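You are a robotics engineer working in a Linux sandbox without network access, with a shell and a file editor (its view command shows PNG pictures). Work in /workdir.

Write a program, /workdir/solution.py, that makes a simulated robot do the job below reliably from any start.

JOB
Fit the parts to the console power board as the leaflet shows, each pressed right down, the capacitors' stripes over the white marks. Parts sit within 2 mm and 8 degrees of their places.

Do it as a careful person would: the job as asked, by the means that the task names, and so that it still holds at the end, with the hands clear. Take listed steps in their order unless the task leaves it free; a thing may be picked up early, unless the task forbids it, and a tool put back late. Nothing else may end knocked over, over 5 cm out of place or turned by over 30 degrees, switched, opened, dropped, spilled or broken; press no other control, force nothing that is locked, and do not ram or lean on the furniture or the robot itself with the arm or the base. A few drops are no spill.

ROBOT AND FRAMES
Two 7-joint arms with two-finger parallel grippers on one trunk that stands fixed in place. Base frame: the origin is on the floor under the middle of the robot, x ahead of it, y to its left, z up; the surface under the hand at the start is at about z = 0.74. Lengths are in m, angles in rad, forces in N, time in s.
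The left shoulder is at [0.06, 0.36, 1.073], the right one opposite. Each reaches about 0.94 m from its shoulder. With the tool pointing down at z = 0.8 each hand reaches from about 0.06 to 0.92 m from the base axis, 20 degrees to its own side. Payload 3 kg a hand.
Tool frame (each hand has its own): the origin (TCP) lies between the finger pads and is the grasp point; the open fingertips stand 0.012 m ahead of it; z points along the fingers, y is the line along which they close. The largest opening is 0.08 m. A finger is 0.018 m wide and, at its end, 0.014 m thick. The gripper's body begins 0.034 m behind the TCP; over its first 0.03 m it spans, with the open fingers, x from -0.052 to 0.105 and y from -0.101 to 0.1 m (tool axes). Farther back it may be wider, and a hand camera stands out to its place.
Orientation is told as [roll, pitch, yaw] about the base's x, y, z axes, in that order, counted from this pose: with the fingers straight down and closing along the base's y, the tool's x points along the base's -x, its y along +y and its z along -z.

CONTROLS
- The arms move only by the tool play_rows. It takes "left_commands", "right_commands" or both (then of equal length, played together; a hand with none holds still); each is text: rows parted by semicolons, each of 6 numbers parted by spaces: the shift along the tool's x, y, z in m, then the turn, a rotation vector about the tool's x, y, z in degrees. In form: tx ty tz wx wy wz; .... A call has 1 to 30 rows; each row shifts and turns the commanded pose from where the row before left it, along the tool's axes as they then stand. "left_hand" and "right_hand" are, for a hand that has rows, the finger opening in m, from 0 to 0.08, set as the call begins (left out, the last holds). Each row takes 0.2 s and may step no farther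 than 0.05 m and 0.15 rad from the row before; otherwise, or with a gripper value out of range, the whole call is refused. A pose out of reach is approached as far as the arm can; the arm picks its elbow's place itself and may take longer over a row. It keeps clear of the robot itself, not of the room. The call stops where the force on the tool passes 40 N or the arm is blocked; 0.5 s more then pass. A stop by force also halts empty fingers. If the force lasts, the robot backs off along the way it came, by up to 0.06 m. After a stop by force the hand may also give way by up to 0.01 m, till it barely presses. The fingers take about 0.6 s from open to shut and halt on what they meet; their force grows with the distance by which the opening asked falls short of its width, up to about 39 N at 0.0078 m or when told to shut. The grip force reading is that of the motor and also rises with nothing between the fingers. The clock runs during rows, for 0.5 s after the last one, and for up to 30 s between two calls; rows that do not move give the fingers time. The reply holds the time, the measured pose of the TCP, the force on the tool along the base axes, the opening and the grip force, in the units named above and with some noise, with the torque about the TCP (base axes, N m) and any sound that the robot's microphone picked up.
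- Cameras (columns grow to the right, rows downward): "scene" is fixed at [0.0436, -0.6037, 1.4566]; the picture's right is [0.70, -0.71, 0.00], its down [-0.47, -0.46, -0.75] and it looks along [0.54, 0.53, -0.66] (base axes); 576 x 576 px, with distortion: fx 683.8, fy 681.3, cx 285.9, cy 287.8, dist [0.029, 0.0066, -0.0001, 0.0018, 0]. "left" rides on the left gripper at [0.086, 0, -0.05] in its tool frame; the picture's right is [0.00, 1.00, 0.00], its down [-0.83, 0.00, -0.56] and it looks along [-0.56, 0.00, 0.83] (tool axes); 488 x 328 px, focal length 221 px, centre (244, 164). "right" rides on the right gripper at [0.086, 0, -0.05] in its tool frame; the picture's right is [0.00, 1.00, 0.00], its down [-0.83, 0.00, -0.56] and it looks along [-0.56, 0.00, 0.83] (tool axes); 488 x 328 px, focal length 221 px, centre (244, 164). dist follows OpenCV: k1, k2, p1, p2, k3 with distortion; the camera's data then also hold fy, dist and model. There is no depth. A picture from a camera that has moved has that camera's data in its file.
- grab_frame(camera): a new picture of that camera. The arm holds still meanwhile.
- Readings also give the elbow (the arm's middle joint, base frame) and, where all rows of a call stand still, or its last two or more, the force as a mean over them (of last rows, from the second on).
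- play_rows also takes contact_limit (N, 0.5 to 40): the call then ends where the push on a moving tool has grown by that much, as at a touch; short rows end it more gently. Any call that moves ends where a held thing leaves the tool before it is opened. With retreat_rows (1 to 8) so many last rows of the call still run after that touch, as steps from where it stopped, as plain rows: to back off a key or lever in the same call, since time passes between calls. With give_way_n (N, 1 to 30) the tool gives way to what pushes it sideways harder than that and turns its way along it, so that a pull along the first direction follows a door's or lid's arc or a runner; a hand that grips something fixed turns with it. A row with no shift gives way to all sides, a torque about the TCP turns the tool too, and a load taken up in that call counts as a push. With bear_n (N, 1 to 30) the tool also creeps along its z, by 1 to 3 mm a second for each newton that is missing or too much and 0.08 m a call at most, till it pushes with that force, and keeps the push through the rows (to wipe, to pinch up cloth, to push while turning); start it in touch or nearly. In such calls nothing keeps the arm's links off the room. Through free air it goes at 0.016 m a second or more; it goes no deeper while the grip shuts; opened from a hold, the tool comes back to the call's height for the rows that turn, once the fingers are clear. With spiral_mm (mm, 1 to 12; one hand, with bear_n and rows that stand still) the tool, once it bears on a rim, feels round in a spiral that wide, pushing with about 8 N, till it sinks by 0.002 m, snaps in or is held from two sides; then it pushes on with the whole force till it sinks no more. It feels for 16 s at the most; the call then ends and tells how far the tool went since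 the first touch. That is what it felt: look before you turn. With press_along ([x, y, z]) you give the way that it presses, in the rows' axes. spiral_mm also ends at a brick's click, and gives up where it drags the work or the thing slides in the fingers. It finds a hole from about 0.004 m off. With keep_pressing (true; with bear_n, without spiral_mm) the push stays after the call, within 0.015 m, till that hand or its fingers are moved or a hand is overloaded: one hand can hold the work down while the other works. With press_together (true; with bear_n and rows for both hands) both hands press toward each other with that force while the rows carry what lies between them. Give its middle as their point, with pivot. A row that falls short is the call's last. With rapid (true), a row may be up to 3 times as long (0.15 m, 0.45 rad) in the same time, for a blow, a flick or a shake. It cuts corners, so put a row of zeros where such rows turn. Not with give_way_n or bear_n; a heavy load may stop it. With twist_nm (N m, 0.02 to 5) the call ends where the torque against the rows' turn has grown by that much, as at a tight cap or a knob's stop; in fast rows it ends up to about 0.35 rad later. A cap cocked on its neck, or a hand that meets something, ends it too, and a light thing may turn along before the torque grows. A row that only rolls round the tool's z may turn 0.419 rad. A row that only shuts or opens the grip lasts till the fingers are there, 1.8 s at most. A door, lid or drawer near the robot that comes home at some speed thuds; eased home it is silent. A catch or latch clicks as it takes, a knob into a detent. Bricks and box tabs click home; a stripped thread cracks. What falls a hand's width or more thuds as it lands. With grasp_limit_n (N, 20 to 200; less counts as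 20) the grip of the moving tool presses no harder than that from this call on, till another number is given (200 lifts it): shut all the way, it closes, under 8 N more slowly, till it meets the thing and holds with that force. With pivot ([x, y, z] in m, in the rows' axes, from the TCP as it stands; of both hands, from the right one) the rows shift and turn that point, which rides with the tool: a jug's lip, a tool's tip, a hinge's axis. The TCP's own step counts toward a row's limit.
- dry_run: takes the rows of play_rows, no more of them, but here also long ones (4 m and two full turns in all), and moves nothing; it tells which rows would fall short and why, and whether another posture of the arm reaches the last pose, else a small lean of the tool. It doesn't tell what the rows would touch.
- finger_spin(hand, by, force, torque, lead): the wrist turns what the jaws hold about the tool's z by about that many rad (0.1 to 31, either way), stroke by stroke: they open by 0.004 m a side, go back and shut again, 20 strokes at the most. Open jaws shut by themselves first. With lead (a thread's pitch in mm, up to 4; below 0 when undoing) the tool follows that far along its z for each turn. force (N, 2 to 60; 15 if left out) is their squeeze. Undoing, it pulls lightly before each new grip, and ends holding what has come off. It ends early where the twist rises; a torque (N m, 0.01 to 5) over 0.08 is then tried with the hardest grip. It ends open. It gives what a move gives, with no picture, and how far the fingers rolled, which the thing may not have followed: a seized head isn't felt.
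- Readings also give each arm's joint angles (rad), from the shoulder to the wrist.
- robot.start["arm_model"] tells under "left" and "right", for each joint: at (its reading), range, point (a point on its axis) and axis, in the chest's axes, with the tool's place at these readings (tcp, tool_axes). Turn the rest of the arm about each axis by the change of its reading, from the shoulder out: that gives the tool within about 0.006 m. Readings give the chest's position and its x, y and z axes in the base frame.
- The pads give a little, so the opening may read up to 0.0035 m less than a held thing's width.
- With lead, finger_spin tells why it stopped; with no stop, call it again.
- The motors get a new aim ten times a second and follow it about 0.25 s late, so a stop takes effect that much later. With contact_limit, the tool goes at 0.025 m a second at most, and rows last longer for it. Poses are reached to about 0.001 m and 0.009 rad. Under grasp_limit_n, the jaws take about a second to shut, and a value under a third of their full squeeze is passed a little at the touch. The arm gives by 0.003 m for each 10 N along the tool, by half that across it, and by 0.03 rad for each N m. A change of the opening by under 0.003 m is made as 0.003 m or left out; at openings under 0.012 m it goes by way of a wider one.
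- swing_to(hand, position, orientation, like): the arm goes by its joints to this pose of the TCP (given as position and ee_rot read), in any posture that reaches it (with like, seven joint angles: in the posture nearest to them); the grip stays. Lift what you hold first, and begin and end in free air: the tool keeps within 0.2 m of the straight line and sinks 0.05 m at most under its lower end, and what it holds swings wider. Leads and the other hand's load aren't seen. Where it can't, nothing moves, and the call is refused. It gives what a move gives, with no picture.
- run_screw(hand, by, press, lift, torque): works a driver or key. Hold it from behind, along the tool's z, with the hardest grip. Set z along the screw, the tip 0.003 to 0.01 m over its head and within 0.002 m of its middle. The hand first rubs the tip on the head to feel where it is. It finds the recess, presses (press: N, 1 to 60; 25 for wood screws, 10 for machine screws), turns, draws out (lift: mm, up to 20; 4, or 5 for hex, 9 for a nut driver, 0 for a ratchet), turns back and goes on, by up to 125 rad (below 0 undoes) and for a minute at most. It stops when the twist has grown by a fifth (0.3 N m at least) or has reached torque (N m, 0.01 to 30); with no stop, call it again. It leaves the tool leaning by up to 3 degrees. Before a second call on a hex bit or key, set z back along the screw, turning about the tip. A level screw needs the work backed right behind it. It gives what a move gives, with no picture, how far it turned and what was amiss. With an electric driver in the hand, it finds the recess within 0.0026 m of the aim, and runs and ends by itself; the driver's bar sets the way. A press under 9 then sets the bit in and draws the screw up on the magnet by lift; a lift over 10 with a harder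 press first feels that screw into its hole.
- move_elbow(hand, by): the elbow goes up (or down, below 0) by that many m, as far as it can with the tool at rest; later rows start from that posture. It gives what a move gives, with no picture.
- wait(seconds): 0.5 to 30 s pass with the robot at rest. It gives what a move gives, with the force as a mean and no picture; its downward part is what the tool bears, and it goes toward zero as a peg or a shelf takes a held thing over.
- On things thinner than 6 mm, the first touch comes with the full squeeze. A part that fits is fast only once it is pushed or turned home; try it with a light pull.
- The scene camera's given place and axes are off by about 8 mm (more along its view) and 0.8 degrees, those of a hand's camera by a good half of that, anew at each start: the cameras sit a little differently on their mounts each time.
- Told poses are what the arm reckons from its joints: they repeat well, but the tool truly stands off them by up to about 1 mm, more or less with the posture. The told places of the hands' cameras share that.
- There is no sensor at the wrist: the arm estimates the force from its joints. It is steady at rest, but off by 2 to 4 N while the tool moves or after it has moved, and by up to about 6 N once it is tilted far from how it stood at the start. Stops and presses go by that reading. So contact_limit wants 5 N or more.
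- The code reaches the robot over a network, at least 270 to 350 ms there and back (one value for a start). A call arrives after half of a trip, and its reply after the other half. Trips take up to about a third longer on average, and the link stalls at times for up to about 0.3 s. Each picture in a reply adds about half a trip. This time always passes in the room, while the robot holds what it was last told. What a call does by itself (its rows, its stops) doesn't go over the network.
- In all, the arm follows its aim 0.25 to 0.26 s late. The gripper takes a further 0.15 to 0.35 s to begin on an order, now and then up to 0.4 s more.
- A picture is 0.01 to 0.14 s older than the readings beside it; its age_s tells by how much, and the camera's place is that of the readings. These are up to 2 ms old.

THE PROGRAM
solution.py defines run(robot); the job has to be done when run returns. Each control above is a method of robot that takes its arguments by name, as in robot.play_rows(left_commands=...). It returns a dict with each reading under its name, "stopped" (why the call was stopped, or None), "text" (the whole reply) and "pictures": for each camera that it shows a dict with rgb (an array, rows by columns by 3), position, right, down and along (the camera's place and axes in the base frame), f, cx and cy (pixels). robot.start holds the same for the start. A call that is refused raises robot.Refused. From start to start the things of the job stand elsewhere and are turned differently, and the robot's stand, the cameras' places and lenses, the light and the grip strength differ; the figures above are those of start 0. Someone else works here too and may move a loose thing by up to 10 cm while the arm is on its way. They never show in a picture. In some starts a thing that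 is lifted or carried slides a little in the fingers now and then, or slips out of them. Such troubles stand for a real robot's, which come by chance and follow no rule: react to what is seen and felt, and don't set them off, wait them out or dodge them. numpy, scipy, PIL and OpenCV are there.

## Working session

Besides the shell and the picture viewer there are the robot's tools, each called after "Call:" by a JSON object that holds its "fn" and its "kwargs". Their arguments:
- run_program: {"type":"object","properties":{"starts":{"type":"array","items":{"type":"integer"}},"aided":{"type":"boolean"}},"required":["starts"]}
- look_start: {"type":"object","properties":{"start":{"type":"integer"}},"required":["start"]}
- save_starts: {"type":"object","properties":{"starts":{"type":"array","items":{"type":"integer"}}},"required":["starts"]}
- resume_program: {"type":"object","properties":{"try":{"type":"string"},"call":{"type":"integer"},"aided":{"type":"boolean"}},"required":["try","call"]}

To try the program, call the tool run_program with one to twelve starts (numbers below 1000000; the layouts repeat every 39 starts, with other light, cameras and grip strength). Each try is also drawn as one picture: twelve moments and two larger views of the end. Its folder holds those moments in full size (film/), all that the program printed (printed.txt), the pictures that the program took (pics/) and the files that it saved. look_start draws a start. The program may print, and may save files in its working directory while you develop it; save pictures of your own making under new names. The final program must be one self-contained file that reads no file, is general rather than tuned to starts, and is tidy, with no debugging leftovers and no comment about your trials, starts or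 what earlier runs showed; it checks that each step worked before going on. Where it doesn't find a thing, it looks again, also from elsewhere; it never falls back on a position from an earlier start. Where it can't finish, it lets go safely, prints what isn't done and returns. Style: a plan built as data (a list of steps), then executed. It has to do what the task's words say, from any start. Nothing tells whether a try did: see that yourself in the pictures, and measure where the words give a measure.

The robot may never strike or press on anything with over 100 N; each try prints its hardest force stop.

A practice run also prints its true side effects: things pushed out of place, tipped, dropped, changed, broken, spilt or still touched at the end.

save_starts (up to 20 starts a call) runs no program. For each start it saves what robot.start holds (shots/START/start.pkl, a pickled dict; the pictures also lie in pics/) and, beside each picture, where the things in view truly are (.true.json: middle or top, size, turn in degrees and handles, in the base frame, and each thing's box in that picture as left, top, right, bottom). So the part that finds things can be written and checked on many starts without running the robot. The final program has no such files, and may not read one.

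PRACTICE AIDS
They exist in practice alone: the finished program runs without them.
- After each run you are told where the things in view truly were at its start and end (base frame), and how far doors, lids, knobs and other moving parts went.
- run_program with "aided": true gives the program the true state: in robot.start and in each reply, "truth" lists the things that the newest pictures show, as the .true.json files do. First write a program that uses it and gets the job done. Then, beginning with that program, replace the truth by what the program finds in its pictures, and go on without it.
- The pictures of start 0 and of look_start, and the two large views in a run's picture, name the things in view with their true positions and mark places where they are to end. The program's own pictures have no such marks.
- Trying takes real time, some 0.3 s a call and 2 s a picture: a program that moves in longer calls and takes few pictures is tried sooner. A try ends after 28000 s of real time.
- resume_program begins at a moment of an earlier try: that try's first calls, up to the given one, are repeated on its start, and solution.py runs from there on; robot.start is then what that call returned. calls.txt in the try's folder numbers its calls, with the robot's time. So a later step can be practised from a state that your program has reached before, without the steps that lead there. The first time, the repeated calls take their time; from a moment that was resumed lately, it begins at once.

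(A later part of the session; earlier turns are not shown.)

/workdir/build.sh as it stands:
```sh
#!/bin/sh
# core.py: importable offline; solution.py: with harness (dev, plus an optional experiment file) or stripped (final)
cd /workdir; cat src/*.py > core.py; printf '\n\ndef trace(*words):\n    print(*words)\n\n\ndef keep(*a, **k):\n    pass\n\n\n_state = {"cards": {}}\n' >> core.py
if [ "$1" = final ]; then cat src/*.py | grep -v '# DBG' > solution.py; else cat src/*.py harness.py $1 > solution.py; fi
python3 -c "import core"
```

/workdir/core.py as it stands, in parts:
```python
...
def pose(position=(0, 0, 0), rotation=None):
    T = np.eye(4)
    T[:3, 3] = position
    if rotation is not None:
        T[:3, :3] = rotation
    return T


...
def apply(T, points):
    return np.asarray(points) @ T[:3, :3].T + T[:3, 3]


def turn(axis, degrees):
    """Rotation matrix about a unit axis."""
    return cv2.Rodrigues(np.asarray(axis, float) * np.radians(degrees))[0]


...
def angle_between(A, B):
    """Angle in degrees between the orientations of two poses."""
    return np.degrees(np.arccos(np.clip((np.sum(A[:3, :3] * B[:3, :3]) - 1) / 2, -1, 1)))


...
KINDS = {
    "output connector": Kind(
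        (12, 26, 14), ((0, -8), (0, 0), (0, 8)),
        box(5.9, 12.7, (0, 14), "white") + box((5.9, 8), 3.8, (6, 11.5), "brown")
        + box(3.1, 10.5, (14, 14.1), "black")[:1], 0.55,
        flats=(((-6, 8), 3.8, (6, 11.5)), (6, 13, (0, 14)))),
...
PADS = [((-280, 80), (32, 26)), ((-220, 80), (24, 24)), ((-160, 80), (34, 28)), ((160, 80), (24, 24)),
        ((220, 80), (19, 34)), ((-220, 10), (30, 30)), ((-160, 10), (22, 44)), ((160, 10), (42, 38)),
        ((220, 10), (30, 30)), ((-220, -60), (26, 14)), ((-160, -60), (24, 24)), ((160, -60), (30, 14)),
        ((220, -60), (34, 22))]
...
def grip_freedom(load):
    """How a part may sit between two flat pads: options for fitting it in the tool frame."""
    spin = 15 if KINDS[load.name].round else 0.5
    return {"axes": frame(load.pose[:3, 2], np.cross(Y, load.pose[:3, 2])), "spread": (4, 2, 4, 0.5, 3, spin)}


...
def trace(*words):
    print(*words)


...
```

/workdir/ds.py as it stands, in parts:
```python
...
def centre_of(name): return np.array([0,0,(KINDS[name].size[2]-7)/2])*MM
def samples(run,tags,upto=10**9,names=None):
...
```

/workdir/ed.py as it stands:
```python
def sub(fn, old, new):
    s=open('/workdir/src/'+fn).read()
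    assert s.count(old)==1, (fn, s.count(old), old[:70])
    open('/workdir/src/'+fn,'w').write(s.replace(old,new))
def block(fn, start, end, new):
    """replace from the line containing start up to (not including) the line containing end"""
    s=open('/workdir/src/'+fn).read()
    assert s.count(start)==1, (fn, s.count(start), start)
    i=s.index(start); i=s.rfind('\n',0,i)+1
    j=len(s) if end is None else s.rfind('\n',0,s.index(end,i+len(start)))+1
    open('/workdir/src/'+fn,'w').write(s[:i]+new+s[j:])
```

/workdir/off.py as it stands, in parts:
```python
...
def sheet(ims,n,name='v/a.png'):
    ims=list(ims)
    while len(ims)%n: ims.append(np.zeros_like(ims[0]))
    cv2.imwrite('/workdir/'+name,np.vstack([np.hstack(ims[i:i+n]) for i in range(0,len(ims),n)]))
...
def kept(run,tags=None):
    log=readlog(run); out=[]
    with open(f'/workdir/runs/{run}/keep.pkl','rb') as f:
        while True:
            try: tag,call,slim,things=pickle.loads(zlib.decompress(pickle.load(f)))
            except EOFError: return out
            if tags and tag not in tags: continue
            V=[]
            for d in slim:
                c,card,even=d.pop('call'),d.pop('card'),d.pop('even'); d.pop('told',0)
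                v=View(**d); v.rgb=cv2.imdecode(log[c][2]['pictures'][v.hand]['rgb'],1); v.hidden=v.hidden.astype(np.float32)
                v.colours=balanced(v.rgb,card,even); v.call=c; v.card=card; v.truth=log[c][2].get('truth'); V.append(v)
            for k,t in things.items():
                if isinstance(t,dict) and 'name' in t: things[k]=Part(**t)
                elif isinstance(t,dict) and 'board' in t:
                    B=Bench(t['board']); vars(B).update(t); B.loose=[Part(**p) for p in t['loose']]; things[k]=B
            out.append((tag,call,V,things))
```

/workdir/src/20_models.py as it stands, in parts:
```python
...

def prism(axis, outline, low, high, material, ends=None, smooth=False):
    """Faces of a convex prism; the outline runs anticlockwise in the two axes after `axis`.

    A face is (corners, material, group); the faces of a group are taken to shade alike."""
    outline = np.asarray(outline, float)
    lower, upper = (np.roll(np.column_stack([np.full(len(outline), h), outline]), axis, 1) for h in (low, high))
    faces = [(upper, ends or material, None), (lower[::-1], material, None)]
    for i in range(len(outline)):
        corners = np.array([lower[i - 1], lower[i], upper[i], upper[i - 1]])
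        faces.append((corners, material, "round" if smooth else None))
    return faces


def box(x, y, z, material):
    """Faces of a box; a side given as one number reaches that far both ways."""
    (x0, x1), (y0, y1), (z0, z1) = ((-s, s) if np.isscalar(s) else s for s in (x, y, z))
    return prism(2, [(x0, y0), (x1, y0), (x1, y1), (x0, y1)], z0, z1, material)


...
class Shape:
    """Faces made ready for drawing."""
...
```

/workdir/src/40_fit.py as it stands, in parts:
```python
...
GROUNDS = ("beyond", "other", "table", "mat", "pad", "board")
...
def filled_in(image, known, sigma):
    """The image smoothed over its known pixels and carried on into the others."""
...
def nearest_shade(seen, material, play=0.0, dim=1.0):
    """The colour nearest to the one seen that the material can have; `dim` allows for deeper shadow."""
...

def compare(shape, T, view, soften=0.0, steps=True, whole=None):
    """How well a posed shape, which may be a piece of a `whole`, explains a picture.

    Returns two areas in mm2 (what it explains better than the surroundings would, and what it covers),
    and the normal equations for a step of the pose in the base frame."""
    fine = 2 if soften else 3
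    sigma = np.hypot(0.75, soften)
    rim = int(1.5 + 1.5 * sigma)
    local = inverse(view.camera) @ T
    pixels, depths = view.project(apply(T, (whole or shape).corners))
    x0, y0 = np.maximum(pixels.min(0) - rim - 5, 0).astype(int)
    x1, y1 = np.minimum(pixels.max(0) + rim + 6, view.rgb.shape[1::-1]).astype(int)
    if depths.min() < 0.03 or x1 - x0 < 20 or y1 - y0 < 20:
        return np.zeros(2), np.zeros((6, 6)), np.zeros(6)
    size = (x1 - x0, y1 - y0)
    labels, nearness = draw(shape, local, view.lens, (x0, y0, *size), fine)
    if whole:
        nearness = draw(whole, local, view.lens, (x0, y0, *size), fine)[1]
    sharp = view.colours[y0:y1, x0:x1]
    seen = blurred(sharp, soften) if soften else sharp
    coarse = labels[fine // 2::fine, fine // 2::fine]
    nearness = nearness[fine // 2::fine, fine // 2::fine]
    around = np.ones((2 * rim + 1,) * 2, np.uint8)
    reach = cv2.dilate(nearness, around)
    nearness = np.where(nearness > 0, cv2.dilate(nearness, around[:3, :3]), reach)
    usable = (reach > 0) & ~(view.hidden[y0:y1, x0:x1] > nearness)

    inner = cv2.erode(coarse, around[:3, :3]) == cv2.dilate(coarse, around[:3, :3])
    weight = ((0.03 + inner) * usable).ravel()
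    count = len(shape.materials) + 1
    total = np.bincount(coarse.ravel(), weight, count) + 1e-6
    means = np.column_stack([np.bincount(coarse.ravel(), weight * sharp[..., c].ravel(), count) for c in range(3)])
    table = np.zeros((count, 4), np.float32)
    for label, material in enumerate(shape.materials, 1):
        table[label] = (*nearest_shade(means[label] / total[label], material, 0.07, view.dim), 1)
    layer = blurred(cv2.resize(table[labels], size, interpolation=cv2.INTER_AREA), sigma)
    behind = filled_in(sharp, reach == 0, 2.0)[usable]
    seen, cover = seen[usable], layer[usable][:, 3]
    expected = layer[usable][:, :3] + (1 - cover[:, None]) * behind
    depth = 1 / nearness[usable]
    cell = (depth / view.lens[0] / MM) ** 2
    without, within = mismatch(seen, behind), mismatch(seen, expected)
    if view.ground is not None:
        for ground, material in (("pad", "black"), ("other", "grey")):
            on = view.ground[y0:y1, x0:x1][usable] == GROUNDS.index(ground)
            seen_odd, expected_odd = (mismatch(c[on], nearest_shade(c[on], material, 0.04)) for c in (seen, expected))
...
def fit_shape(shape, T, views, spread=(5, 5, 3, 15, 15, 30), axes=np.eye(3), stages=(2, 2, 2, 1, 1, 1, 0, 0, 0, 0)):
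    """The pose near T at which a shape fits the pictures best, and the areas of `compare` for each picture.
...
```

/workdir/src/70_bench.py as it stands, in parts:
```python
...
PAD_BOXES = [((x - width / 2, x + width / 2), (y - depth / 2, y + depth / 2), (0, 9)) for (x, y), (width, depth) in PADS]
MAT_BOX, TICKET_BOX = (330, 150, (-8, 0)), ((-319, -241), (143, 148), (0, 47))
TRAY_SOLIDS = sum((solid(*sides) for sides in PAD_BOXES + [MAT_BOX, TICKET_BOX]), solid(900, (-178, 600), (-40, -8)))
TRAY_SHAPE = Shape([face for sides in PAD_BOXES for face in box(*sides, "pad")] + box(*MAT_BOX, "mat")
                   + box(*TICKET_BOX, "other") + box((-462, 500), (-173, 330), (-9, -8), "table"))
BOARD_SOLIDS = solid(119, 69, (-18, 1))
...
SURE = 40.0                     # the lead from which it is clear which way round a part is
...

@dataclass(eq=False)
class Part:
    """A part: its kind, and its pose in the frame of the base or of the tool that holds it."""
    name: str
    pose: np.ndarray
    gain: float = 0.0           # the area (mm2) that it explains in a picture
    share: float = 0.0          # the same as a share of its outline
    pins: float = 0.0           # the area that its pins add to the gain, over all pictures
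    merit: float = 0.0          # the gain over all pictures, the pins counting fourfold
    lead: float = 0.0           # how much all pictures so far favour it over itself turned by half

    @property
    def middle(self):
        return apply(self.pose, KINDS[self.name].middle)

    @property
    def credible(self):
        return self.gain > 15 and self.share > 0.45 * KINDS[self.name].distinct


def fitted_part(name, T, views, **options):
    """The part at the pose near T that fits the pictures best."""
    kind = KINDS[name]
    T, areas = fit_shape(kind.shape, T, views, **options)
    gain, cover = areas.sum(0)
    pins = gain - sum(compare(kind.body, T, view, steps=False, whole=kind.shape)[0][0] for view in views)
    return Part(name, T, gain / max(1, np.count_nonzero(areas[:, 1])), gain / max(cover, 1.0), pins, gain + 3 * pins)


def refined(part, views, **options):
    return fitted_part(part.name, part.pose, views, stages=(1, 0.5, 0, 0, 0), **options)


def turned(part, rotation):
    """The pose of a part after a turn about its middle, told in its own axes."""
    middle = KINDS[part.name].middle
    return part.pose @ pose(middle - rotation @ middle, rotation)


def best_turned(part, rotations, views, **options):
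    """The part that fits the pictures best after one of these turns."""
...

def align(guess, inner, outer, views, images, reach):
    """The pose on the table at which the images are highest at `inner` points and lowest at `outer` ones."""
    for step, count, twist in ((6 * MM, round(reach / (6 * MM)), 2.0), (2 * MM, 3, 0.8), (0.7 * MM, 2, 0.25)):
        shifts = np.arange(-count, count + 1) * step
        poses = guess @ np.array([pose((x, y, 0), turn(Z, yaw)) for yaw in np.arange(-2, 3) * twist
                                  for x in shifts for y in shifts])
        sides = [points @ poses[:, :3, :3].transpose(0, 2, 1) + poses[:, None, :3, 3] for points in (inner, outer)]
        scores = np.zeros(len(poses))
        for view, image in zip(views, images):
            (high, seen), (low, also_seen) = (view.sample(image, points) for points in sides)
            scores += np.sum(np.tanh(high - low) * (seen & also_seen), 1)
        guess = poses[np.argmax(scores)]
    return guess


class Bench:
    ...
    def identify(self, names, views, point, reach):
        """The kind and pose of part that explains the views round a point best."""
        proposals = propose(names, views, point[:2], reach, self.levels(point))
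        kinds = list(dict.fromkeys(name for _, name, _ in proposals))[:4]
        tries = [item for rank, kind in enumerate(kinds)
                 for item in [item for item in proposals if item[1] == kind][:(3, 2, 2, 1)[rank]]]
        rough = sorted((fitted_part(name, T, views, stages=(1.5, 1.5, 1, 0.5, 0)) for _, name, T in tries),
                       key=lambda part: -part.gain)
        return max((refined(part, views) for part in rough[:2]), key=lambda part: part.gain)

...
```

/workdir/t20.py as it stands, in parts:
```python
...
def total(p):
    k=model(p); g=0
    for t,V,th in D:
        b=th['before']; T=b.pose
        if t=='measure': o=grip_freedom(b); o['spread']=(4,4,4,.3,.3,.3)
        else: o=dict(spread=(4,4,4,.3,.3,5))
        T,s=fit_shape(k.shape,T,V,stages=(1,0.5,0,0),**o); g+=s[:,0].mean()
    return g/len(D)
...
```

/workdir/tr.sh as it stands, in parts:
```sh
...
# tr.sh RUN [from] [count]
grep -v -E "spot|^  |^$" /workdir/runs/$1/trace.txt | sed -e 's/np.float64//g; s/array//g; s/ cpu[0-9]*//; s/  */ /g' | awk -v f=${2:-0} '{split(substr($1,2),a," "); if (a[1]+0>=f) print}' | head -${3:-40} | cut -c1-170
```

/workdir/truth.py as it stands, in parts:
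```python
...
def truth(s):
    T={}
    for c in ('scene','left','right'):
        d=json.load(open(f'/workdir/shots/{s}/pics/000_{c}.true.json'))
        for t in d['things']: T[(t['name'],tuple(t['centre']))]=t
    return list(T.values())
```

View /workdir/start0/pics/000_scene.png

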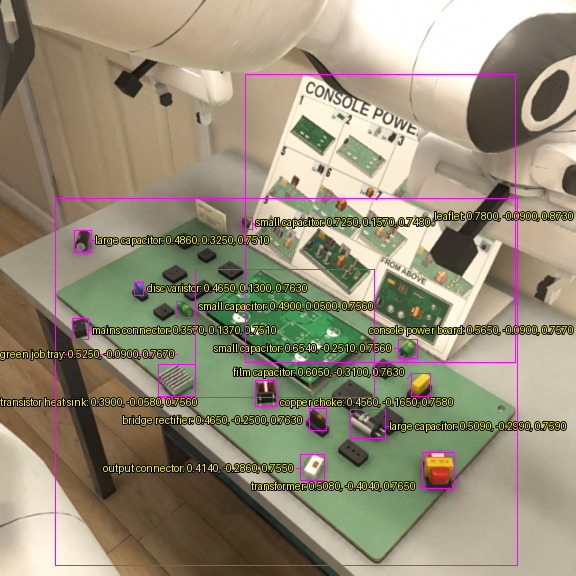

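```bash
cd /workdir; python3 - <<'E'
from ed import *
sub('40_fit.py','''def compare(shape, T, view, soften=0.0, steps=True, whole=None):
    """How well a posed shape, which may be a piece of a `whole`, explains a picture.
''','''def compare(shape, T, view, soften=0.0, steps=True, whole=None):
    """How well a posed shape explains a picture; as a piece of a `whole`, its faces may have any colour but its pins.
''')
sub('40_fit.py','''        table[label] = (*nearest_shade(means[label] / total[label], material, 0.07, view.dim), 1)
''','''        play = 2.0 if whole and material != "pin" else 0.07
        table[label] = (*nearest_shade(means[label] / total[label], material, play, view.dim), 1)
''')
sub('40_fit.py','''    if whole:
        nearness''','''    if whole not in (None, shape):
        nearness''')
sub('70_bench.py','''    pins = gain - sum(compare(kind.body, T, view, steps=False, whole=kind.shape)[0][0] for view in views)
''','''    pins = sum(sign * compare(piece, T, view, steps=False, whole=kind.shape)[0][0]
               for sign, piece in ((1, kind.shape), (-1, kind.body)) for view in views)
''')
E
./build.sh; (time python3 t37.py review 1.0) 2>&1 | cut -c1-330 > o1.txt & (python3 t37.py measure 0.6 | cut -c1-330 > o2.txt); wait; cat o1.txt o2.txt
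```

```text
output connector 4 err mean [-0.1  2.  -1.1] sd [0.9 3.6 0.3] share [-0.17  0.71] dyaw []
     pins/rival pins/lead: 32/-6/323 50/-3/401 0/-21/-478(3:127) -1/-9/168
mains connector 5 err mean [ 0.4 -0.5  0.3] sd [0.9 0.3 0.9] share [0.32 0.48] dyaw []
     pins/rival pins/lead: -31/0/-72(2:147) 103/-3/434 102/-3/434 20/-1/75 97/-10/419
film capacitor 12 err mean [-0.  -0.3  0.2] sd [0.6 0.8 0.8] share [0.2  0.74] dyaw [0]
     pins/rival pins/lead: -1/-22/92 -14/-1/345 8/-12/82 9/-17/113 31/-2/136 34/-13/194 14/-20/144 17/-8/104 9/-2/45 52/-7/230 2/-12/56 17/-20/151
disc varistor 6 err mean [-0.1  0.2  0.1] sd [0.2 0.7 0.2] share [0.43 0.59] dyaw [0, 1, -1, 6]
     pins/rival pins/lead: -1/-12/75 -2/-1/10 -0/-7/53 7/-7/86 9/-6/95 -1/-6/27
bridge rectifier 3 err mean [-4.   0.5  0.3] sd [2.4 0.4 0.8] share [0.1  0.11] dyaw [1, -2, -1]
     pins/rival pins/lead: 3/10/18 -3/12/-18(3:522) -0/9/27
copper choke 2 err mean [-0.4  0.5  0.1] sd [0.3 0.1 0.5] share [0.36 0.38] dyaw []
     pins/rival pins/lead: 79/-4/616 147/-7/788
transformer 2 err mean [0.1 0.3 0.6] sd [0.2 0.1 0.1] share [0.59 0.59] dyaw [0, 0]
     pins/rival pins/lead: -0/6/1153 0/12/1043
small capacitor 11 err mean [-0.7 -0.2 -0.8] sd [3.3 0.5 1.2] share [-0.3   0.29] dyaw []
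     pins/rival pins/lead: 0/-16/126 8/-16/40 44/-3/250 25/-6/194 32/-3/220 35/-3/234 29/-5/217 3/-7/163 -3/-6/-99(3:845) 36/-2/181 53/-4/258
transistor heat sink 5 err mean [ 0.   0.1 -0.9] sd [0.2 0.1 0.3] share [0.29 0.29] dyaw []
     pins/rival pins/lead: 18/-2/157 -2/-34/144 -1/-36/142 -3/-35/156 26/-5/182
large capacitor 6 err mean [ 1.   1.  -0.4] sd [1.7 2.7 0.8] share [-0.07  0.32] dyaw []
     pins/rival pins/lead: 48/-3/381 38/-1/287 -6/-0/-128(2:1128) 45/-1/405 48/-1/384 39/-1/400

real	0m19.259s
user	0m18.278s
sys	0m0.869s
output connector 7 err mean [0.  0.8 0.5] sd [0.4 0.5 0.4] share [0.48 0.56] dyaw []
     pins/rival pins/lead: -0/28/98 33/3/109 34/4/104 0/32/120 45/-8/206 -0/32/73 14/3/36
mains connector 9 err mean [-0.  -0.8 -0. ] sd [1.  1.5 0.5] share [0.27 0.42] dyaw []
     pins/rival pins/lead: 0/21/56 2/3/-1(2:186) 17/-4/83 -0/20/103 27/1/100 -0/10/90 7/-1/20 0/9/178 8/4/14
film capacitor 8 err mean [ 0.6  0.4 -0.8] sd [0.8 0.5 0.6] share [0.42 0.6 ] dyaw []
     pins/rival pins/lead: 45/0/180 -0/-12/25 -0/-21/74 -0/-18/76 -0/-7/-4(3:304) -0/-9/18 0/-16/55 1/-19/68
disc varistor 5 err mean [-0.7 -0.5  0. ] sd [0.5 0.3 0.3] share [0.53 0.54] dyaw []
     pins/rival pins/lead: 36/1/152 35/1/153 45/3/185 6/0/38 4/2/18
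bridge rectifier 3 err mean [-0.6 -1.5 -0.5] sd [1.2 0.9 0.7] share [0.42 0.42] dyaw []
     pins/rival pins/lead: 19/-3/82 21/-6/103 35/-1/136
copper choke 4 err mean [-0.4  0.2 -0.3] sd [0.4 0.3 0.2] share [0.35 0.36] dyaw []
     pins/rival pins/lead: -0/2/181 33/-13/363 -1/-8/296 64/4/292
transformer 3 err mean [ 0.7 -0.7 -1.2] sd [0.8 0.2 0.8] share [0.5  0.53] dyaw []
     pins/rival pins/lead: 35/0/538 9/-0/394 -2/0/503
small capacitor 17 err mean [0.4 0.3 0.2] sd [0.6 0.6 0.6] share [0.27 0.45] dyaw []
     pins/rival pins/lead: -0/-3/85 23/-0/192 22/-0/190 0/-3/194 34/1/221 32/0/217 0/-1/205 0/-2/182 33/2/164 34/1/179 30/-2/172 -1/2/-56(3:965) 1/1/62 9/-8/212 39/1/198 35/2/172 41/2/206
transistor heat sink 4 err mean [-0.   0.7  1. ] sd [0.2 0.3 0.5] share [0.28 0.33] dyaw []
     pins/rival pins/lead: 0/-6/68 0/-9/82 1/-15/121 18/-0/384
large capacitor 12 err mean [-1.  -0.4 -1.3] sd [1.  0.5 0.9] share [0.01 0.31] dyaw []
     pins/rival pins/lead: 0/-2/234 0/-3/258 5/0/-10(2:1164) 13/0/64 0/-4/241 -6/0/0 -8/0/-15(3:1271) 3/0/-4(3:1274) 0/-3/233 -4/0/28 27/0/161 13/0/150
```

```bash
cd /workdir; cat sk.py; sed -e 's/np.float64//g; s/array//g; s/ cpu[0-9]*//; s/  */ /g' runs/014_start3/trace.txt | awk '{split(substr($1,2),a," "); if (a[1]+0>=75 && a[1]+0<=215) print}' | grep -v -E "settle|mark|ways|upside" | cut -c1-190
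```

```text
# sk.py RUN TAG [calls..]: overlay kept fits
from off import *
import os
run,tag=sys.argv[1:3]; calls=[int(a) for a in sys.argv[3:]]
ims=[]
for t,call,V,th in kept(run,[tag]):
    if calls and call not in calls: continue
    p=th.get(os.environ.get('W','after'),th.get('before'))
    for v in V:
        ims.append(overlay(v,[],p.middle,50,3,True)); ims.append(overlay(v,[(KINDS[p.name].shape,p.pose)],p.middle,50,3))
        cv2.putText(ims[-2],str(call),(3,14),0,0.5,(0,255,255))
sheet(ims[:16],4)
[75 114s] review output connector -> output connector [ 528.73 -360.86 753.5 ] [ 1. 0. -0.02] 328 328 0.71
[75 114s] spot [ 494.49 -451.9 756.19] 1 transistor heat sink [ 488.55 -467.02 746.61] 4 0.0
[75 114s] spot [ 508.02 -271.86 756.19] 2 bridge rectifier [ 510.71 -258.81 762.96] 2 0.02
[75 114s] fetch J2 2.2 right (([10.3 , -0. , 1.63]), ([-0.98, 0. , 0.21]), (0.65), (0.032))
[78 119s] hover [0.27 0.71 0.07] 0.5 310 0.69
[80 123s] close in [ 0.22 -0.41 -0.07]
[81 125s] grip 25.5 of 26.0
[90 138s] measure [-0.04 -0.5 -0.06] [ 1.57 1.67 -1.4 ] 151 0.48 0.0
[90 138s] hand over [ 1. 0. 14.5] [-1. 0. 0.] 1.0
[95 145s] close in [ 0.56 -0.01 -0.22]
[97 149s] grip 12.9 of 14.0
[110 174s] measure [ 0.01 0.97 -0.03] [-0.47 0.12 -1.34] 156 0.77 0.69
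[110 174s] TROUBLE the part sits otherwise in the fingers than was planned
[110 174s] set down 0.3 [-174. -108. 14.]
[116 187s] reply: stopped in row 5 (left hand): the force on the tool changed by as much as was asked; the commanded pose now li []
[127 209s] review output connector -> output connector [364.98 71.17 755.98] [-0.95 -0.02 0.3 ] -68 363 0.78
[127 209s] spot [319.28 -6.42 756.19] 1 output connector [316.93 -10.8 751.27] 138 0.28
[127 209s] spot [308.93 125.55 756.19] 2 output connector [307.4 124.37 739.33] 159 0.33
[127 209s] spot [308.88 147.55 756.19] 2 output connector [307.51 139.13 739.31] 167 0.34
[127 209s] spot [323.11 57.59 756.19] 2 output connector [308.37 63.74 739.49] 151 0.32
[127 209s] spot [311.02 93.56 756.19] 2 output connector [307.81 103.55 739.38] 152 0.32
[127 209s] fetch J2 5.4 left (([-8.8 , 0. , 5.37]), ([ 0.98, 0. , -0.21]), (1.0), (0.04))
[133 224s] hover [-0.81 -3.24 0.03] 3.0 220 0.47
[136 230s] close in [ 0.69 0.1 -0.24]
[138 233s] grip 25.5 of 26.0
[139 236s] set down 1.5 [-174. -108. 8.]
[152 269s] review output connector -> output connector [315.54 -10.74 752.34] [-0.95 0.08 -0.29] 150 149 0.32
[152 269s] spot [338.7 79.25 756.19] 1 output connector [356.04 82.33 755.71] 50 0.15
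[152 269s] spot [ 341.17 -100.74 756.19] 1 transistor heat sink [ 340. -118.75 773.18] 42 0.22
[152 269s] fetch J2 1.0 left (([-8.22, 0. , 8.84]), ([0.91, 0. , 0.41]), (1.0), (0.04))
[155 274s] hover [ 1.36 -0.25 -0.14] 1.1 33 0.08
[155 274s] TROUBLE the part has moved
[161 284s] review output connector -> output connector [316.8 -11.29 755.65] [-0.99 0.12 -0.07] 144 143 0.31
[161 284s] spot [333.31 79.31 756.19] 1 bridge rectifier [320.88 77.98 764.27] 71 0.23
[161 284s] fetch J2 2.8 left (([-11.8 , 0. , 0.13]), ([0.98, 0. , 0.21]), (0.36), (0.04))
[164 289s] hover [ 1.56 -0.59 -0.11] 3.0 26 0.06
[164 289s] TROUBLE the part has moved
[170 300s] review output connector -> output connector [317.73 -11.32 757.6 ] [-0.99 0.14 -0.06] 139 141 0.31
[170 300s] fetch J2 1.1 left (([-10.3 , 0. , 4.63]), ([0.98, 0. , 0.21]), (0.9), (0.04))
[173 304s] hover [ 2.18 -0.86 -0.12] 3.2 23 0.05
[173 304s] TROUBLE the part has moved
[179 314s] review output connector -> output connector [318.1 -11.37 758.65] [-0.99 0.12 -0.05] 143 142 0.31
[179 314s] fetch J2 0.9 left (([-8.8 , 0. , 3.13]), ([0.98, 0. , 0.21]), (1.0), (0.04))
[182 320s] hover [ 2.9 -0.44 -0.15] 2.8 26 0.06
[182 320s] TROUBLE the part has moved
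[182 320s] GAVE UP the output connector did not go into J2
[188 330s] review mains connector -> mains connector [506.29 223.14 757.69] [ 1. -0.01 -0.03] 258 255 0.48
[188 330s] spot [518.24 240.2 756.19] 2 mains connector [506.3 223.15 757.7 ] 257 0.49
[188 330s] spot [416.17 265.93 756.19] 1 transistor heat sink [398.03 258.44 748.68] 162 0.21
[188 330s] spot [556.51 136.3 756.19] 2 mains connector [554.58 130.01 753.21] -10 -0.02
[188 330s] spot [486.23 244.11 756.19] 2 output connector [482.14 251.66 743.44] 132 0.28
[188 330s] spot [490.5 142.13 756.19] 2 transistor heat sink [479.5 132.69 770.52] 22 0.04
[188 330s] spot [434.23 243.98 756.19] 2 output connector [427.91 252.84 748.54] 127 0.3
[188 330s] spot [556.34 204.3 756.19] 2 bridge rectifier [558.15 197.49 752.4 ] 3 0.01
[188 330s] spot [442.05 314. 756.19] 1 output connector [445.47 301.14 747.21] 0 0.0
[188 330s] spot [428.1 295.96 756.19] 1 transistor heat sink [419.62 284.77 762.82] 3 0.01
[188 330s] spot [444.11 290. 756.19] 1 output connector [432.57 292.9 748.36] 3 0.01
[188 330s] spot [496.15 276.14 756.19] 2 transistor heat sink [501.3 260.3 747.21] 110 0.1
[188 330s] TROUBLE the part is not where it was
[194 344s] review mains connector -> mains connector [506.27 223.11 758.01] [ 1. -0.01 -0.03] 249 248 0.47
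[194 344s] spot [516.25 241.18 756.19] 2 mains connector [505.04 224.04 758.09] 151 0.32
[194 344s] spot [554.52 137.28 756.19] 2 mains connector [554.51 129.69 753.46] -9 -0.02
[194 344s] spot [490.51 141.11 756.19] 2 transistor heat sink [480.06 137.85 761.36] 18 0.03
[194 344s] spot [476.25 241.07 756.19] 2 output connector [480.21 250.54 741.62] 139 0.29
[194 344s] spot [554.34 207.28 756.19] 2 bridge rectifier [558. 197.69 752.84] 3 0.01
[194 344s] spot [416.09 302.92 756.19] 1 output connector [396.96 288.07 748.18] 28 0.07
[194 344s] spot [496.16 277.12 756.19] 2 transistor heat sink [490.68 259.19 746.53] 161 0.13
[194 344s] fetch J1 2.3 left (([ 7., -0., -4.]), ([-1., 0., -0.]), (0.26), (0.038))
[197 352s] hover [0.72 0.17 0.04] 1.1 264 0.5
[201 359s] close in [ 0.05 0.21 -0.76]
[204 363s] grip 23.2 of 24.0
[213 378s] measure [ 0.07 -2.94 0.18] [-0.73 0.84 -1.95] 197 0.41 0.0
[213 378s] hand over [ 0. 0. 20.5] [-1. 0. 0.] 0.58
```

```bash
cd /workdir; python3 - <<'E'
from off import *
ims=[]
for t,call,V,th in kept('014_start3',['review']):
    if call in (127,188,152):
        for v in V:
            im=cv2.resize(v.rgb[...,::-1],None,fx=1.3,fy=1.3).copy()
            g=cv2.resize(v.ground,im.shape[1::-1],interpolation=cv2.INTER_NEAREST)
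            e=(g!=np.roll(g,1,0))|(g!=np.roll(g,1,1)); im[e]=(255,0,255)
            cv2.putText(im,str(call),(3,14),0,0.5,(0,255,255)); ims.append(im)
        print(call,th['bench'].tray[:3,3])
sheet(ims,2)
E
```

```text
127 [ 0.47 -0.09  0.75]
152 [ 0.47 -0.09  0.75]
188 [ 0.47 -0.09  0.75]
```

View /workdir/v/a.png

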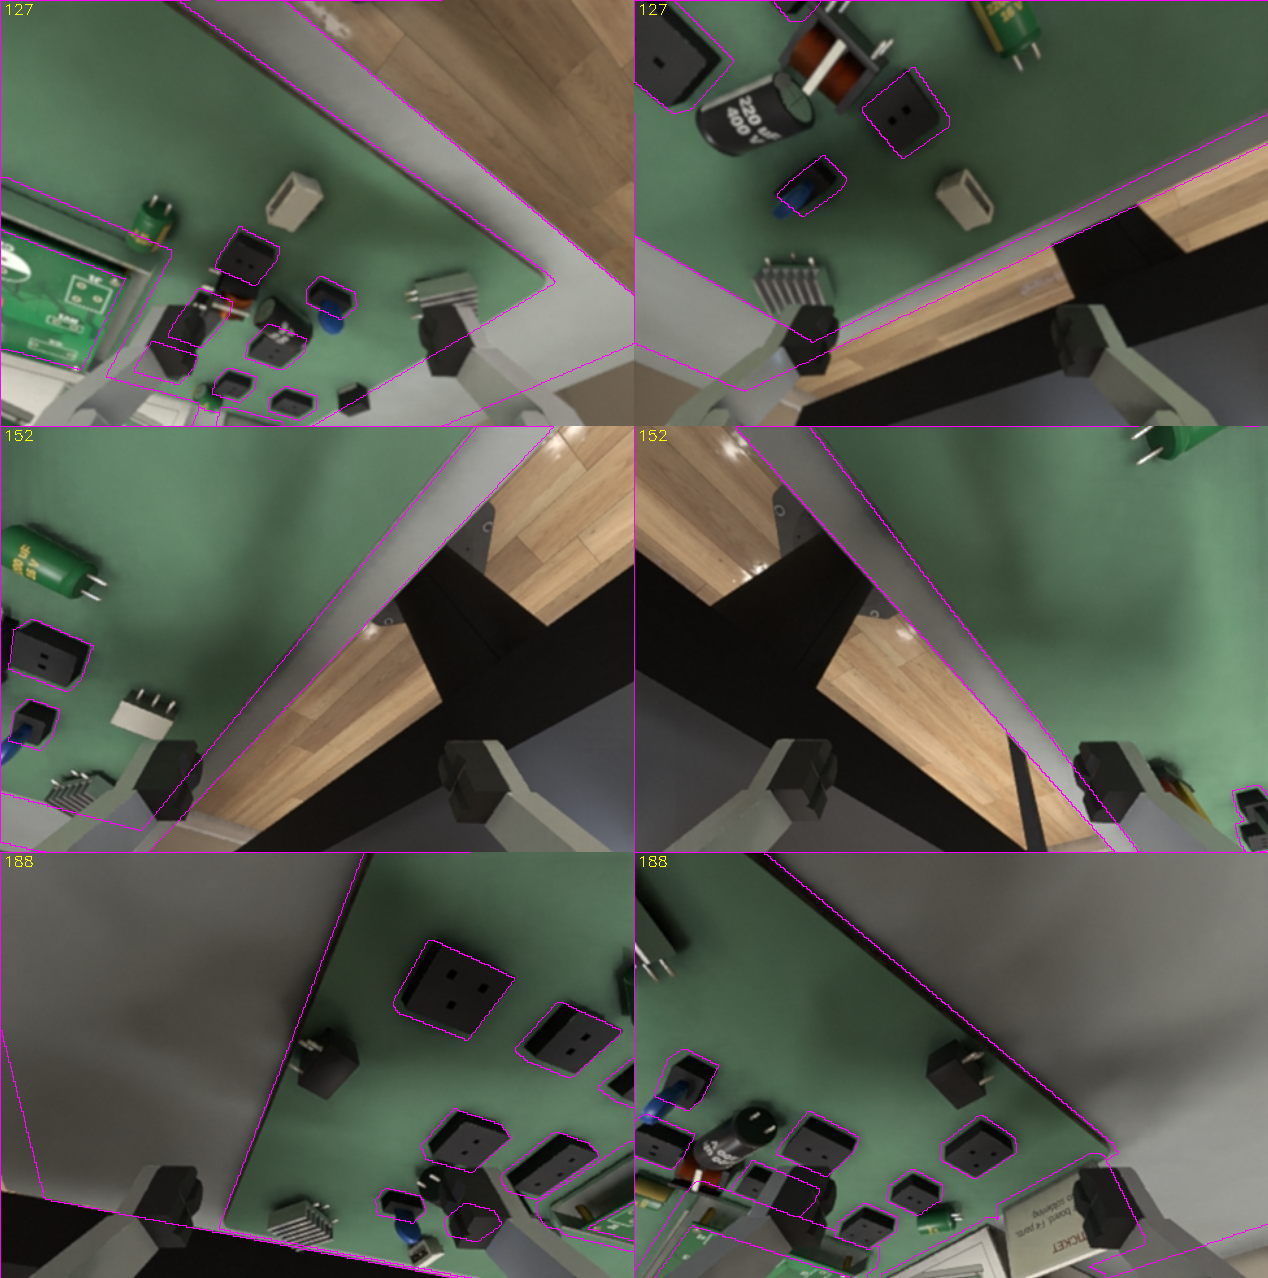

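```bash
cd /workdir; cat truth.py; python3 - <<'E'
from truth import *
from core import *
from collections import defaultdict
D=defaultdict(list)
for s in range(39):
    T=truth(s); T=T if isinstance(T,list) else list(T.values())
    tray=[t for t in T if 'tray' in t['name']][0]
    for t in T:
        if t['name'] in KINDS and t.get('tilt',0)<12:
            d=np.subtract(t['centre'],tray['centre'])*1e3; u,v=-d[1],d[0]
            i=np.argmin([np.hypot(u-p[0][0],v-p[0][1]) for p in PADS])
            D[t['name']].append((i,round(u-PADS[i][0][0]),round(v-PADS[i][0][1]),round(t['centre'][2]*1e3),round(t['yaw']),round(t['tilt'])))
from collections import Counter
for k,v in D.items(): print(k,len(v),[(tuple(map(int,a)),n) for a,n in Counter(v).most_common(9)])
E
```

```text
import json
def truth(s):
    T={}
    for c in ('scene','left','right'):
        d=json.load(open(f'/workdir/shots/{s}/pics/000_{c}.true.json'))
        for t in d['things']: T[(t['name'],tuple(t['centre']))]=t
    return list(T.values())Traceback (most recent call last):
  File "<stdin>", line 7, in <module>
IndexError: list index out of range
```

```bash
cd /workdir; python3 - <<'E'
from truth import *
from core import *
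from collections import defaultdict
D=defaultdict(list)
for s in range(39):
    T=truth(s)
    tray=[t for t in T if 'tray' in t['name']]
    if not tray:
        b=[t for t in T if 'board' in t['name']]
        if not b: print('none',s); continue
        c=np.subtract(b[0]['centre'],(0.04,0,0))
    else: c=tray[0]['centre']
    for t in T:
        if t['name'] in KINDS and t.get('tilt',0)<12:
            d=np.subtract(t['centre'],c)*1e3; u,v=-d[1],d[0]
            i=np.argmin([np.hypot(u-p[0][0],v-p[0][1]) for p in PADS])
            D[t['name']].append((i,round(u-PADS[i][0][0]),round(v-PADS[i][0][1]),round(t['centre'][2]*1e3),round(t['yaw']),round(t['tilt'])))
from collections import Counter
for k,v in D.items(): print(k,len(v),[(tuple(map(int,a)),n) for a,n in Counter(v).most_common(9)])
E
```

```text
disc varistor 39 [((9, 0, 0, 763, -90, 0), 39)]
film capacitor 5 [((4, 0, 0, 763, 0, 0), 5)]
bridge rectifier 39 [((11, 0, 0, 763, 90, 0), 39)]
transformer 37 [((8, 94, -27, 765, -136, 0), 1), ((11, 23, -69, 765, -141, 0), 1), ((11, -71, -49, 765, 109, 0), 1), ((11, -73, -52, 765, 107, 0), 1), ((4, 82, -32, 765, -163, 0), 1), ((11, 24, -39, 765, 166, 0), 1), ((10, 58, -52, 765, 165, 0), 1), ((10, 71, -58, 765, 41, 0), 1), ((12, 60, -34, 765, -14, 0), 1)]
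large capacitor 8 [((5, 0, 0, 771, -90, 0), 3), ((8, 0, 0, 771, 0, 0), 2), ((6, -11, 9, 772, 21, 0), 1), ((7, 17, -7, 771, 165, 0), 1), ((7, 20, -8, 772, -1, 0), 1)]
small capacitor 16 [((3, 0, 0, 766, -90, 0), 9), ((1, 0, 0, 766, 90, 0), 4), ((10, 0, 0, 766, 180, 0), 2), ((10, 0, 0, 766, -180, 0), 1)]
copper choke 1 [((6, -13, -13, 766, -126, 11), 1)]
```

```bash
cd /workdir; python3 - <<'E'
from ed import *
sub('40_fit.py','''    behind = filled_in(sharp, reach == 0, 2.0)[usable]
''','''    behind = background(view, np.s_[y0:y1, x0:x1], reach == 0, usable)
''')
sub('40_fit.py','''def compare(shape''','''def background(view, window, known, wanted):
    """What a window of a picture would show at the wanted pixels, judged by the known ones on the same ground."""
    colours = filled_in(view.colours[window], known, 2.0)
    if view.ground is not None:
        for ground in ("beyond", "table", "mat"):
            on = view.ground[window] == GROUNDS.index(ground)
            if np.any(on & wanted) and 20 < np.sum(on & known) < np.sum(known):
                colours[on] = filled_in(view.colours[window], on & known, 2.0)[on]
    return colours[wanted]


def compare(shape''')
sub('70_bench.py','''TRAY_SHAPE = Shape([face for sides in PAD_BOXES for face in box(*sides, "pad")] + box(*MAT_BOX, "mat")
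''','''TRAY_SHAPE = Shape([face for sides in PAD_BOXES for face in box(*sides, "pad")] + box(*MAT_BOX, "pad", top="mat")
''')
sub('20_models.py','''def box(x, y, z, material):''','''def box(x, y, z, material, top=None):''')
sub('20_models.py','''(x1, y1), (x0, y1)], z0, z1, material)''','''(x1, y1), (x0, y1)], z0, z1, material, top)''')
sub('20_models.py','''material, ends=None, smooth''','''material, top=None, smooth''')
sub('20_models.py','''ends or material''','''top or material''')
block('70_bench.py','@dataclass(eq=False)','def align(','''@dataclass(eq=False)
class Part:
    """A part: its kind, and its pose in the frame of the base or of the tool that holds it."""
    name: str
    pose: np.ndarray
    gain: float = 0.0           # the area (mm2) that it explains in a picture
    share: float = 0.0          # the same as a share of its outline
    merit: float = 0.0          # the gain over all pictures, the pins counting fourfold
    end_lead: float = 0.0       # by how much all pictures so far favour it over itself upside down
    spin_lead: float = 0.0      # and over itself turned about its own axis

    @property
    def middle(self):
        return apply(self.pose, KINDS[self.name].middle)

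    @property
    def credible(self):
        return self.gain > 15 and self.share > 0.45 * KINDS[self.name].distinct


def fitted_part(part, views, **options):
    """The part at the pose near its present one that fits the pictures best."""
    kind = KINDS[part.name]
    T, areas = fit_shape(kind.shape, part.pose, views, **options)
    gain, cover = areas.sum(0)
    pins = sum(sign * compare(piece, T, view, steps=False, whole=kind.shape)[0][0]
               for sign, piece in ((1, kind.shape), (-1, kind.body)) for view in views)
    return replace(part, pose=T, gain=gain / max(1, np.count_nonzero(areas[:, 1])), share=gain / max(cover, 1.0),
                   merit=gain + 3 * pins)


def refined(part, views, **options):
    return fitted_part(part, views, stages=(1, 0.5, 0, 0, 0), **options)


def best_turned(part, rotations, views, **options):
    """The part that fits the pictures best after one of these turns about its middle, told in its own axes."""
    kind = KINDS[part.name]
    poses = [part.pose @ pose(kind.middle - rotation @ kind.middle, rotation) for rotation in rotations]
    if len(poses) > 2:
        poses.sort(key=lambda T: -sum(compare(kind.shape, T, view, 0.7, False)[0][0] for view in views))
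    return max((refined(replace(part, pose=T), views, **options) for T in poses[:2]), key=lambda rival: rival.merit)


def best_way_round(part, views, **options):
    """The part as it is, or turned in a way that looks nearly alike, if the views make up for its leads."""
    kind = KINDS[part.name]
    spins = [turn(Z, angle) for angle in range(0, 360, 20 if kind.round else 360 if kind.either_way else 180)]
    if kind.round:
        part = best_turned(part, [turn(Z, angle) for angle in range(-30, 31, 10)], views, **options)
    rival = best_turned(part, [spin @ turn(X, 180) for spin in spins], views, **options)
    lead = part.merit - rival.merit + min(part.end_lead, 2 * SURE)
    trace("    ends", round(part.merit), round(rival.merit), "had", round(part.end_lead), "now", round(lead))  # DBG
    part = replace(part, end_lead=lead) if lead > 0 else replace(rival, end_lead=-lead, spin_lead=0.0)
    if kind.either_way:
        return replace(part, spin_lead=np.inf)
    rival = best_turned(part, spins[3:-2] if kind.round else spins[1:], views, **options)
    lead = part.merit - rival.merit + min(part.spin_lead, 2 * SURE)
    trace("    spin", round(part.merit), round(rival.merit), round(angle_between(part.pose, rival.pose)), "had", round(part.spin_lead), "now", round(lead))  # DBG
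    return replace(part if lead > 0 else rival, spin_lead=abs(lead))


''')
sub('70_bench.py','''fitted_part(name, T, views, stages=(1.5, 1.5, 1, 0.5, 0))''','''fitted_part(Part(name, T), views, stages=(1.5, 1.5, 1, 0.5, 0))''')
E
./build.sh
cat > t39.py <<'E'
# t39.py TAG DIM runs: refit kept samples; errors and leads
from ds import *
from collections import defaultdict
core.trace=lambda *a:None
tags=sys.argv[1].split(','); dim=float(sys.argv[2]); S=defaultdict(list)
for run in sys.argv[3:] or ('014_start2','014_start3','014_start9'):
    seen=defaultdict(int)
    for tag,call,V,th,t in samples(run,tags,568 if run=='014_start9' else 10**9):
        if not t: continue
        b=th['before']; key=(b.name,tag,tuple(np.round(t['local']*200)))
        seen[key]+=1
        if seen[key]>2: continue
        for v in V: v.dim=dim
        o=grip_freedom(b) if tag in('measure','slide') else {}
        t0=time.time()
        if tag=='hover': q=p=fitted_part(Part(b.name,b.pose),V,spread=(3, 3, 0.3, 0.5, 0.5, 5), stages=(2, 1, 1, 0, 0))
        else:
            q=fitted_part(Part(b.name,b.pose),V,**o); p=best_way_round(q,V,**o)
        e=lambda q:(apply(q.pose,centre_of(q.name))-t['local'])*1e3
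        S[b.name].append((run[-1],call,p,angle_between(p.pose,q.pose),e(p),e(b),time.time()-t0))
for name,L in S.items():
    E=np.array([l[4] for l in L]); print(name,len(L),'err med',np.median(np.abs(E),0).round(1),'before',np.median(np.abs([l[5] for l in L]),0).round(1),'t',round(np.mean([l[6] for l in L]),1))
    print('     ',' '.join(f'{l[2].share:.2f}/{l[2].end_lead:.0f}/{l[2].spin_lead:.0f}'+(f'({l[0]}:{l[1]} {l[3]:.0f}d {np.linalg.norm(l[4]):.1f}mm)' if l[3]>12 or np.linalg.norm(l[4])>2.5 else '') for l in L))
E
sed -i "s/if isinstance(t,dict) and 'name' in t: things\[k\]=Part(\*\*t)/if isinstance(t,dict) and 'name' in t: things[k]=mkpart(t)/; s/B.loose=\[Part(\*\*p) for p in t\['loose'\]\]/B.loose=[mkpart(p) for p in t['loose']]/" off.py
cat >> off.py <<'E'
def mkpart(d): return Part(**{k:v for k,v in d.items() if k in Part.__dataclass_fields__})
E
python3 t39.py review 1.0 | cut -c1-400 > o1.txt & python3 t39.py measure 0.6 | cut -c1-500 > o2.txt; wait; cat o1.txt o2.txt; python3 t39.py hover 0.35 | cut -c1-330
```

```text
output connector 4 err med [0.7 0.7 1.4] before [0.2 0.5 1.3] t 0.3
      0.75/317/125 0.78/397/93 0.35/122/291(3:127 178d 6.6mm) 0.66/165/102
mains connector 5 err med [0.  0.4 0.2] before [0.9 0.4 0.7] t 0.3
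      0.30/77/53(2:147 175d 3.7mm) 0.50/431/520 0.51/458/542 0.48/56/76 0.41/416/484
film capacitor 12 err med [0.3 0.3 0.3] before [1.2 1.  0.4] t 0.1
      0.75/92/inf -0.04/189/inf(2:243 175d 7.1mm) 0.71/85/inf(2:273 180d 0.5mm) 0.67/112/inf(2:306 180d 0.5mm) 0.81/136/inf 0.79/195/inf(3:286 179d 1.1mm) 0.78/150/inf(3:321 179d 0.5mm) 0.75/106/inf(3:357 180d 0.7mm) 0.68/43/inf 0.75/230/inf 0.69/56/inf 0.73/149/inf(9:371 179d 0.9mm)
disc varistor 6 err med [0.2 0.6 0.1] before [0.4 0.6 3.3] t 0.1
      0.59/78/inf(2:327 180d 0.2mm) 0.44/10/inf 0.58/53/inf(3:384 180d 0.6mm) 0.69/88/inf 0.70/95/inf 0.44/28/inf(9:398 179d 1.4mm)
bridge rectifier 3 err med [3.2 0.8 1.4] before [1.5 0.4 0.5] t 0.3
      0.11/4/86(2:453 0d 5.3mm) 0.06/9/5(3:522 178d 7.2mm) 0.18/34/74
copper choke 2 err med [0.4 0.5 0.5] before [0.7 0.5 0. ] t 0.2
      0.34/625/inf 0.44/823/inf
transformer 2 err med [0.2 0.3 0.6] before [0.3 0.3 0.7] t 0.5
      0.59/1157/208 0.60/1055/173
small capacitor 11 err med [0.2 0.3 0.6] before [0.9 0.8 1.1] t 0.7
      0.33/142/7 0.26/53/150(2:845 171d 2.2mm) 0.31/249/110 0.32/195/105 0.28/217/85 0.28/224/74 0.26/222/84 0.32/168/121 -0.22/85/7(3:845 179d 12.8mm) 0.18/174/125 0.22/258/245
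transistor heat sink 5 err med [0.  0.2 1.1] before [6.9 1.5 1.3] t 0.5
      0.29/174/634 0.30/140/553(2:986 180d 1.1mm) 0.30/143/555(2:1019 180d 1.2mm) 0.28/138/549(2:1053 180d 0.7mm) 0.38/187/679
large capacitor 6 err med [0.7 0.3 0.2] before [0.7 0.9 0.6] t 1.0
      0.32/378/188 0.28/294/112 -0.01/109/10(2:1128 168d 8.1mm) 0.45/396/185 0.34/386/184 0.46/406/213
output connector 7 err med [0.2 0.9 0.6] before [0.6 0.6 1.2] t 0.2
      0.52/104/36 0.57/110/3(2:112 180d 1.2mm) 0.56/107/3(2:125 180d 1.1mm) 0.51/108/37 0.61/205/1 0.48/79/35 0.59/38/1(9:115 180d 1.6mm)
mains connector 9 err med [0.9 0.3 0.3] before [0.6 0.4 0.8] t 0.2
      0.33/57/152 0.50/0/3(2:186 180d 5.3mm) 0.47/83/96 0.42/90/164 0.43/99/130 0.27/93/118 0.41/25/13(9:177 0d 2.9mm) 0.54/161/235 0.33/10/64
film capacitor 8 err med [0.4 0.5 0.9] before [0.9 0.3 1. ] t 0.1
      0.53/174/inf(2:229 180d 1.0mm) 0.46/25/inf 0.65/74/inf 0.68/80/inf 0.46/9/inf(3:304 179d 6.2mm) 0.57/12/inf(3:343 0d 2.9mm) 0.63/56/inf 0.71/72/inf
disc varistor 5 err med [0.7 0.3 0.1] before [0.9 0.3 0.5] t 0.1
      0.54/150/inf 0.54/152/inf 0.73/186/inf 0.55/39/inf 0.53/20/inf
bridge rectifier 3 err med [1.2 1.  0.3] before [0.4 0.1 1. ] t 0.3
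      0.42/87/26 0.42/108/20 0.47/139/1(3:541 180d 3.3mm)
copper choke 4 err med [0.4 0.3 0.3] before [0.2 0.3 0.9] t 0.2
      0.35/150/inf 0.36/368/inf 0.43/295/inf 0.36/293/inf
transformer 3 err med [0.3 0.6 1.3] before [1.  0.4 0.6] t 0.6
      0.53/531/187 0.58/392/104 0.50/504/60(3:642 0d 2.9mm)
small capacitor 17 err med [0.3 0.6 0.5] before [1.3 0.5 0.7] t 0.7
      0.44/128/27(2:620 48d 3.3mm) 0.48/190/166 0.49/193/169 0.42/188/70 0.53/222/95 0.52/216/94 0.36/209/63 0.43/184/194 0.51/163/203 0.50/184/180 0.51/178/180 0.44/103/72(3:965 19d 0.9mm) 0.48/228/331 0.50/370/527 0.46/198/147 0.45/173/127 0.47/212/139
transistor heat sink 4 err med [0.1 0.5 1.1] before [0.4 0.3 0.5] t 0.4
      0.28/69/324 0.31/86/330 0.35/129/424 0.61/384/1083
large capacitor 12 err med [0.5 0.4 2. ] before [1.2 0.6 1.1] t 1.0
      0.39/247/69 0.30/266/36 0.25/110/113(2:1164 179d 8.3mm) 0.61/59/177(2:1178 180d 1.4mm) 0.33/236/54(3:1247 0d 3.0mm) 0.40/373/206(3:1267 180d 11.6mm) 0.40/308/179(3:1271 180d 10.9mm) 0.30/190/159(3:1274 180d 10.3mm) 0.37/214/19 0.30/164/238(3:1369 179d 10.5mm) 0.37/139/54(3:1383 180d 2.5mm) 0.40/254/358
output connector 4 err med [0.4 0.5 1.3] before [0.2 0.8 1.3] t 0.0
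      0.72/0/0 0.69/0/0 0.59/0/0 0.68/0/0
mains connector 4 err med [0.5 0.3 0.4] before [0.3 0.8 0.5] t 0.0
      0.61/0/0 0.54/0/0 0.60/0/0 0.53/0/0
film capacitor 12 err med [0.1 0.2 0.3] before [0.3 1.  0.3] t 0.0
      0.60/0/0(2:214 0d 6.4mm) 0.76/0/0 0.69/0/0 0.69/0/0 0.80/0/0 0.84/0/0 0.78/0/0 0.77/0/0 0.56/0/0 0.62/0/0 0.71/0/0 0.73/0/0
disc varistor 4 err med [0.2 0.4 0.7] before [0.6 1.  0.6] t 0.0
      0.19/0/0 0.24/0/0 0.70/0/0 0.55/0/0
bridge rectifier 3 err med [1.  0.2 0.3] before [0.2 0.8 0.3] t 0.0
      0.11/0/0 0.12/0/0 0.30/0/0
copper choke 2 err med [0.5 0.6 0.5] before [0.8 1.9 0.5] t 0.0
      0.45/0/0 0.43/0/0
transformer 2 err med [0.3 0.3 0.2] before [0.5 1.  0.2] t 0.0
      0.62/0/0 0.58/0/0
small capacitor 8 err med [0.3 0.6 0.9] before [0.7 1.2 0.9] t 0.0
      0.38/0/0 0.35/0/0 0.30/0/0 0.34/0/0 0.31/0/0 0.34/0/0 0.28/0/0 0.13/0/0
transistor heat sink 5 err med [0.4 0.1 0.6] before [1.  1.4 0.5] t 0.1
      0.62/0/0 0.62/0/0 0.61/0/0 0.62/0/0 0.70/0/0
large capacitor 6 err med [1.1 0.4 0.4] before [0.8 0.4 0.6] t 0.0
      0.46/0/0 0.28/0/0 0.32/0/0 0.42/0/0 0.36/0/0 0.44/0/0
```

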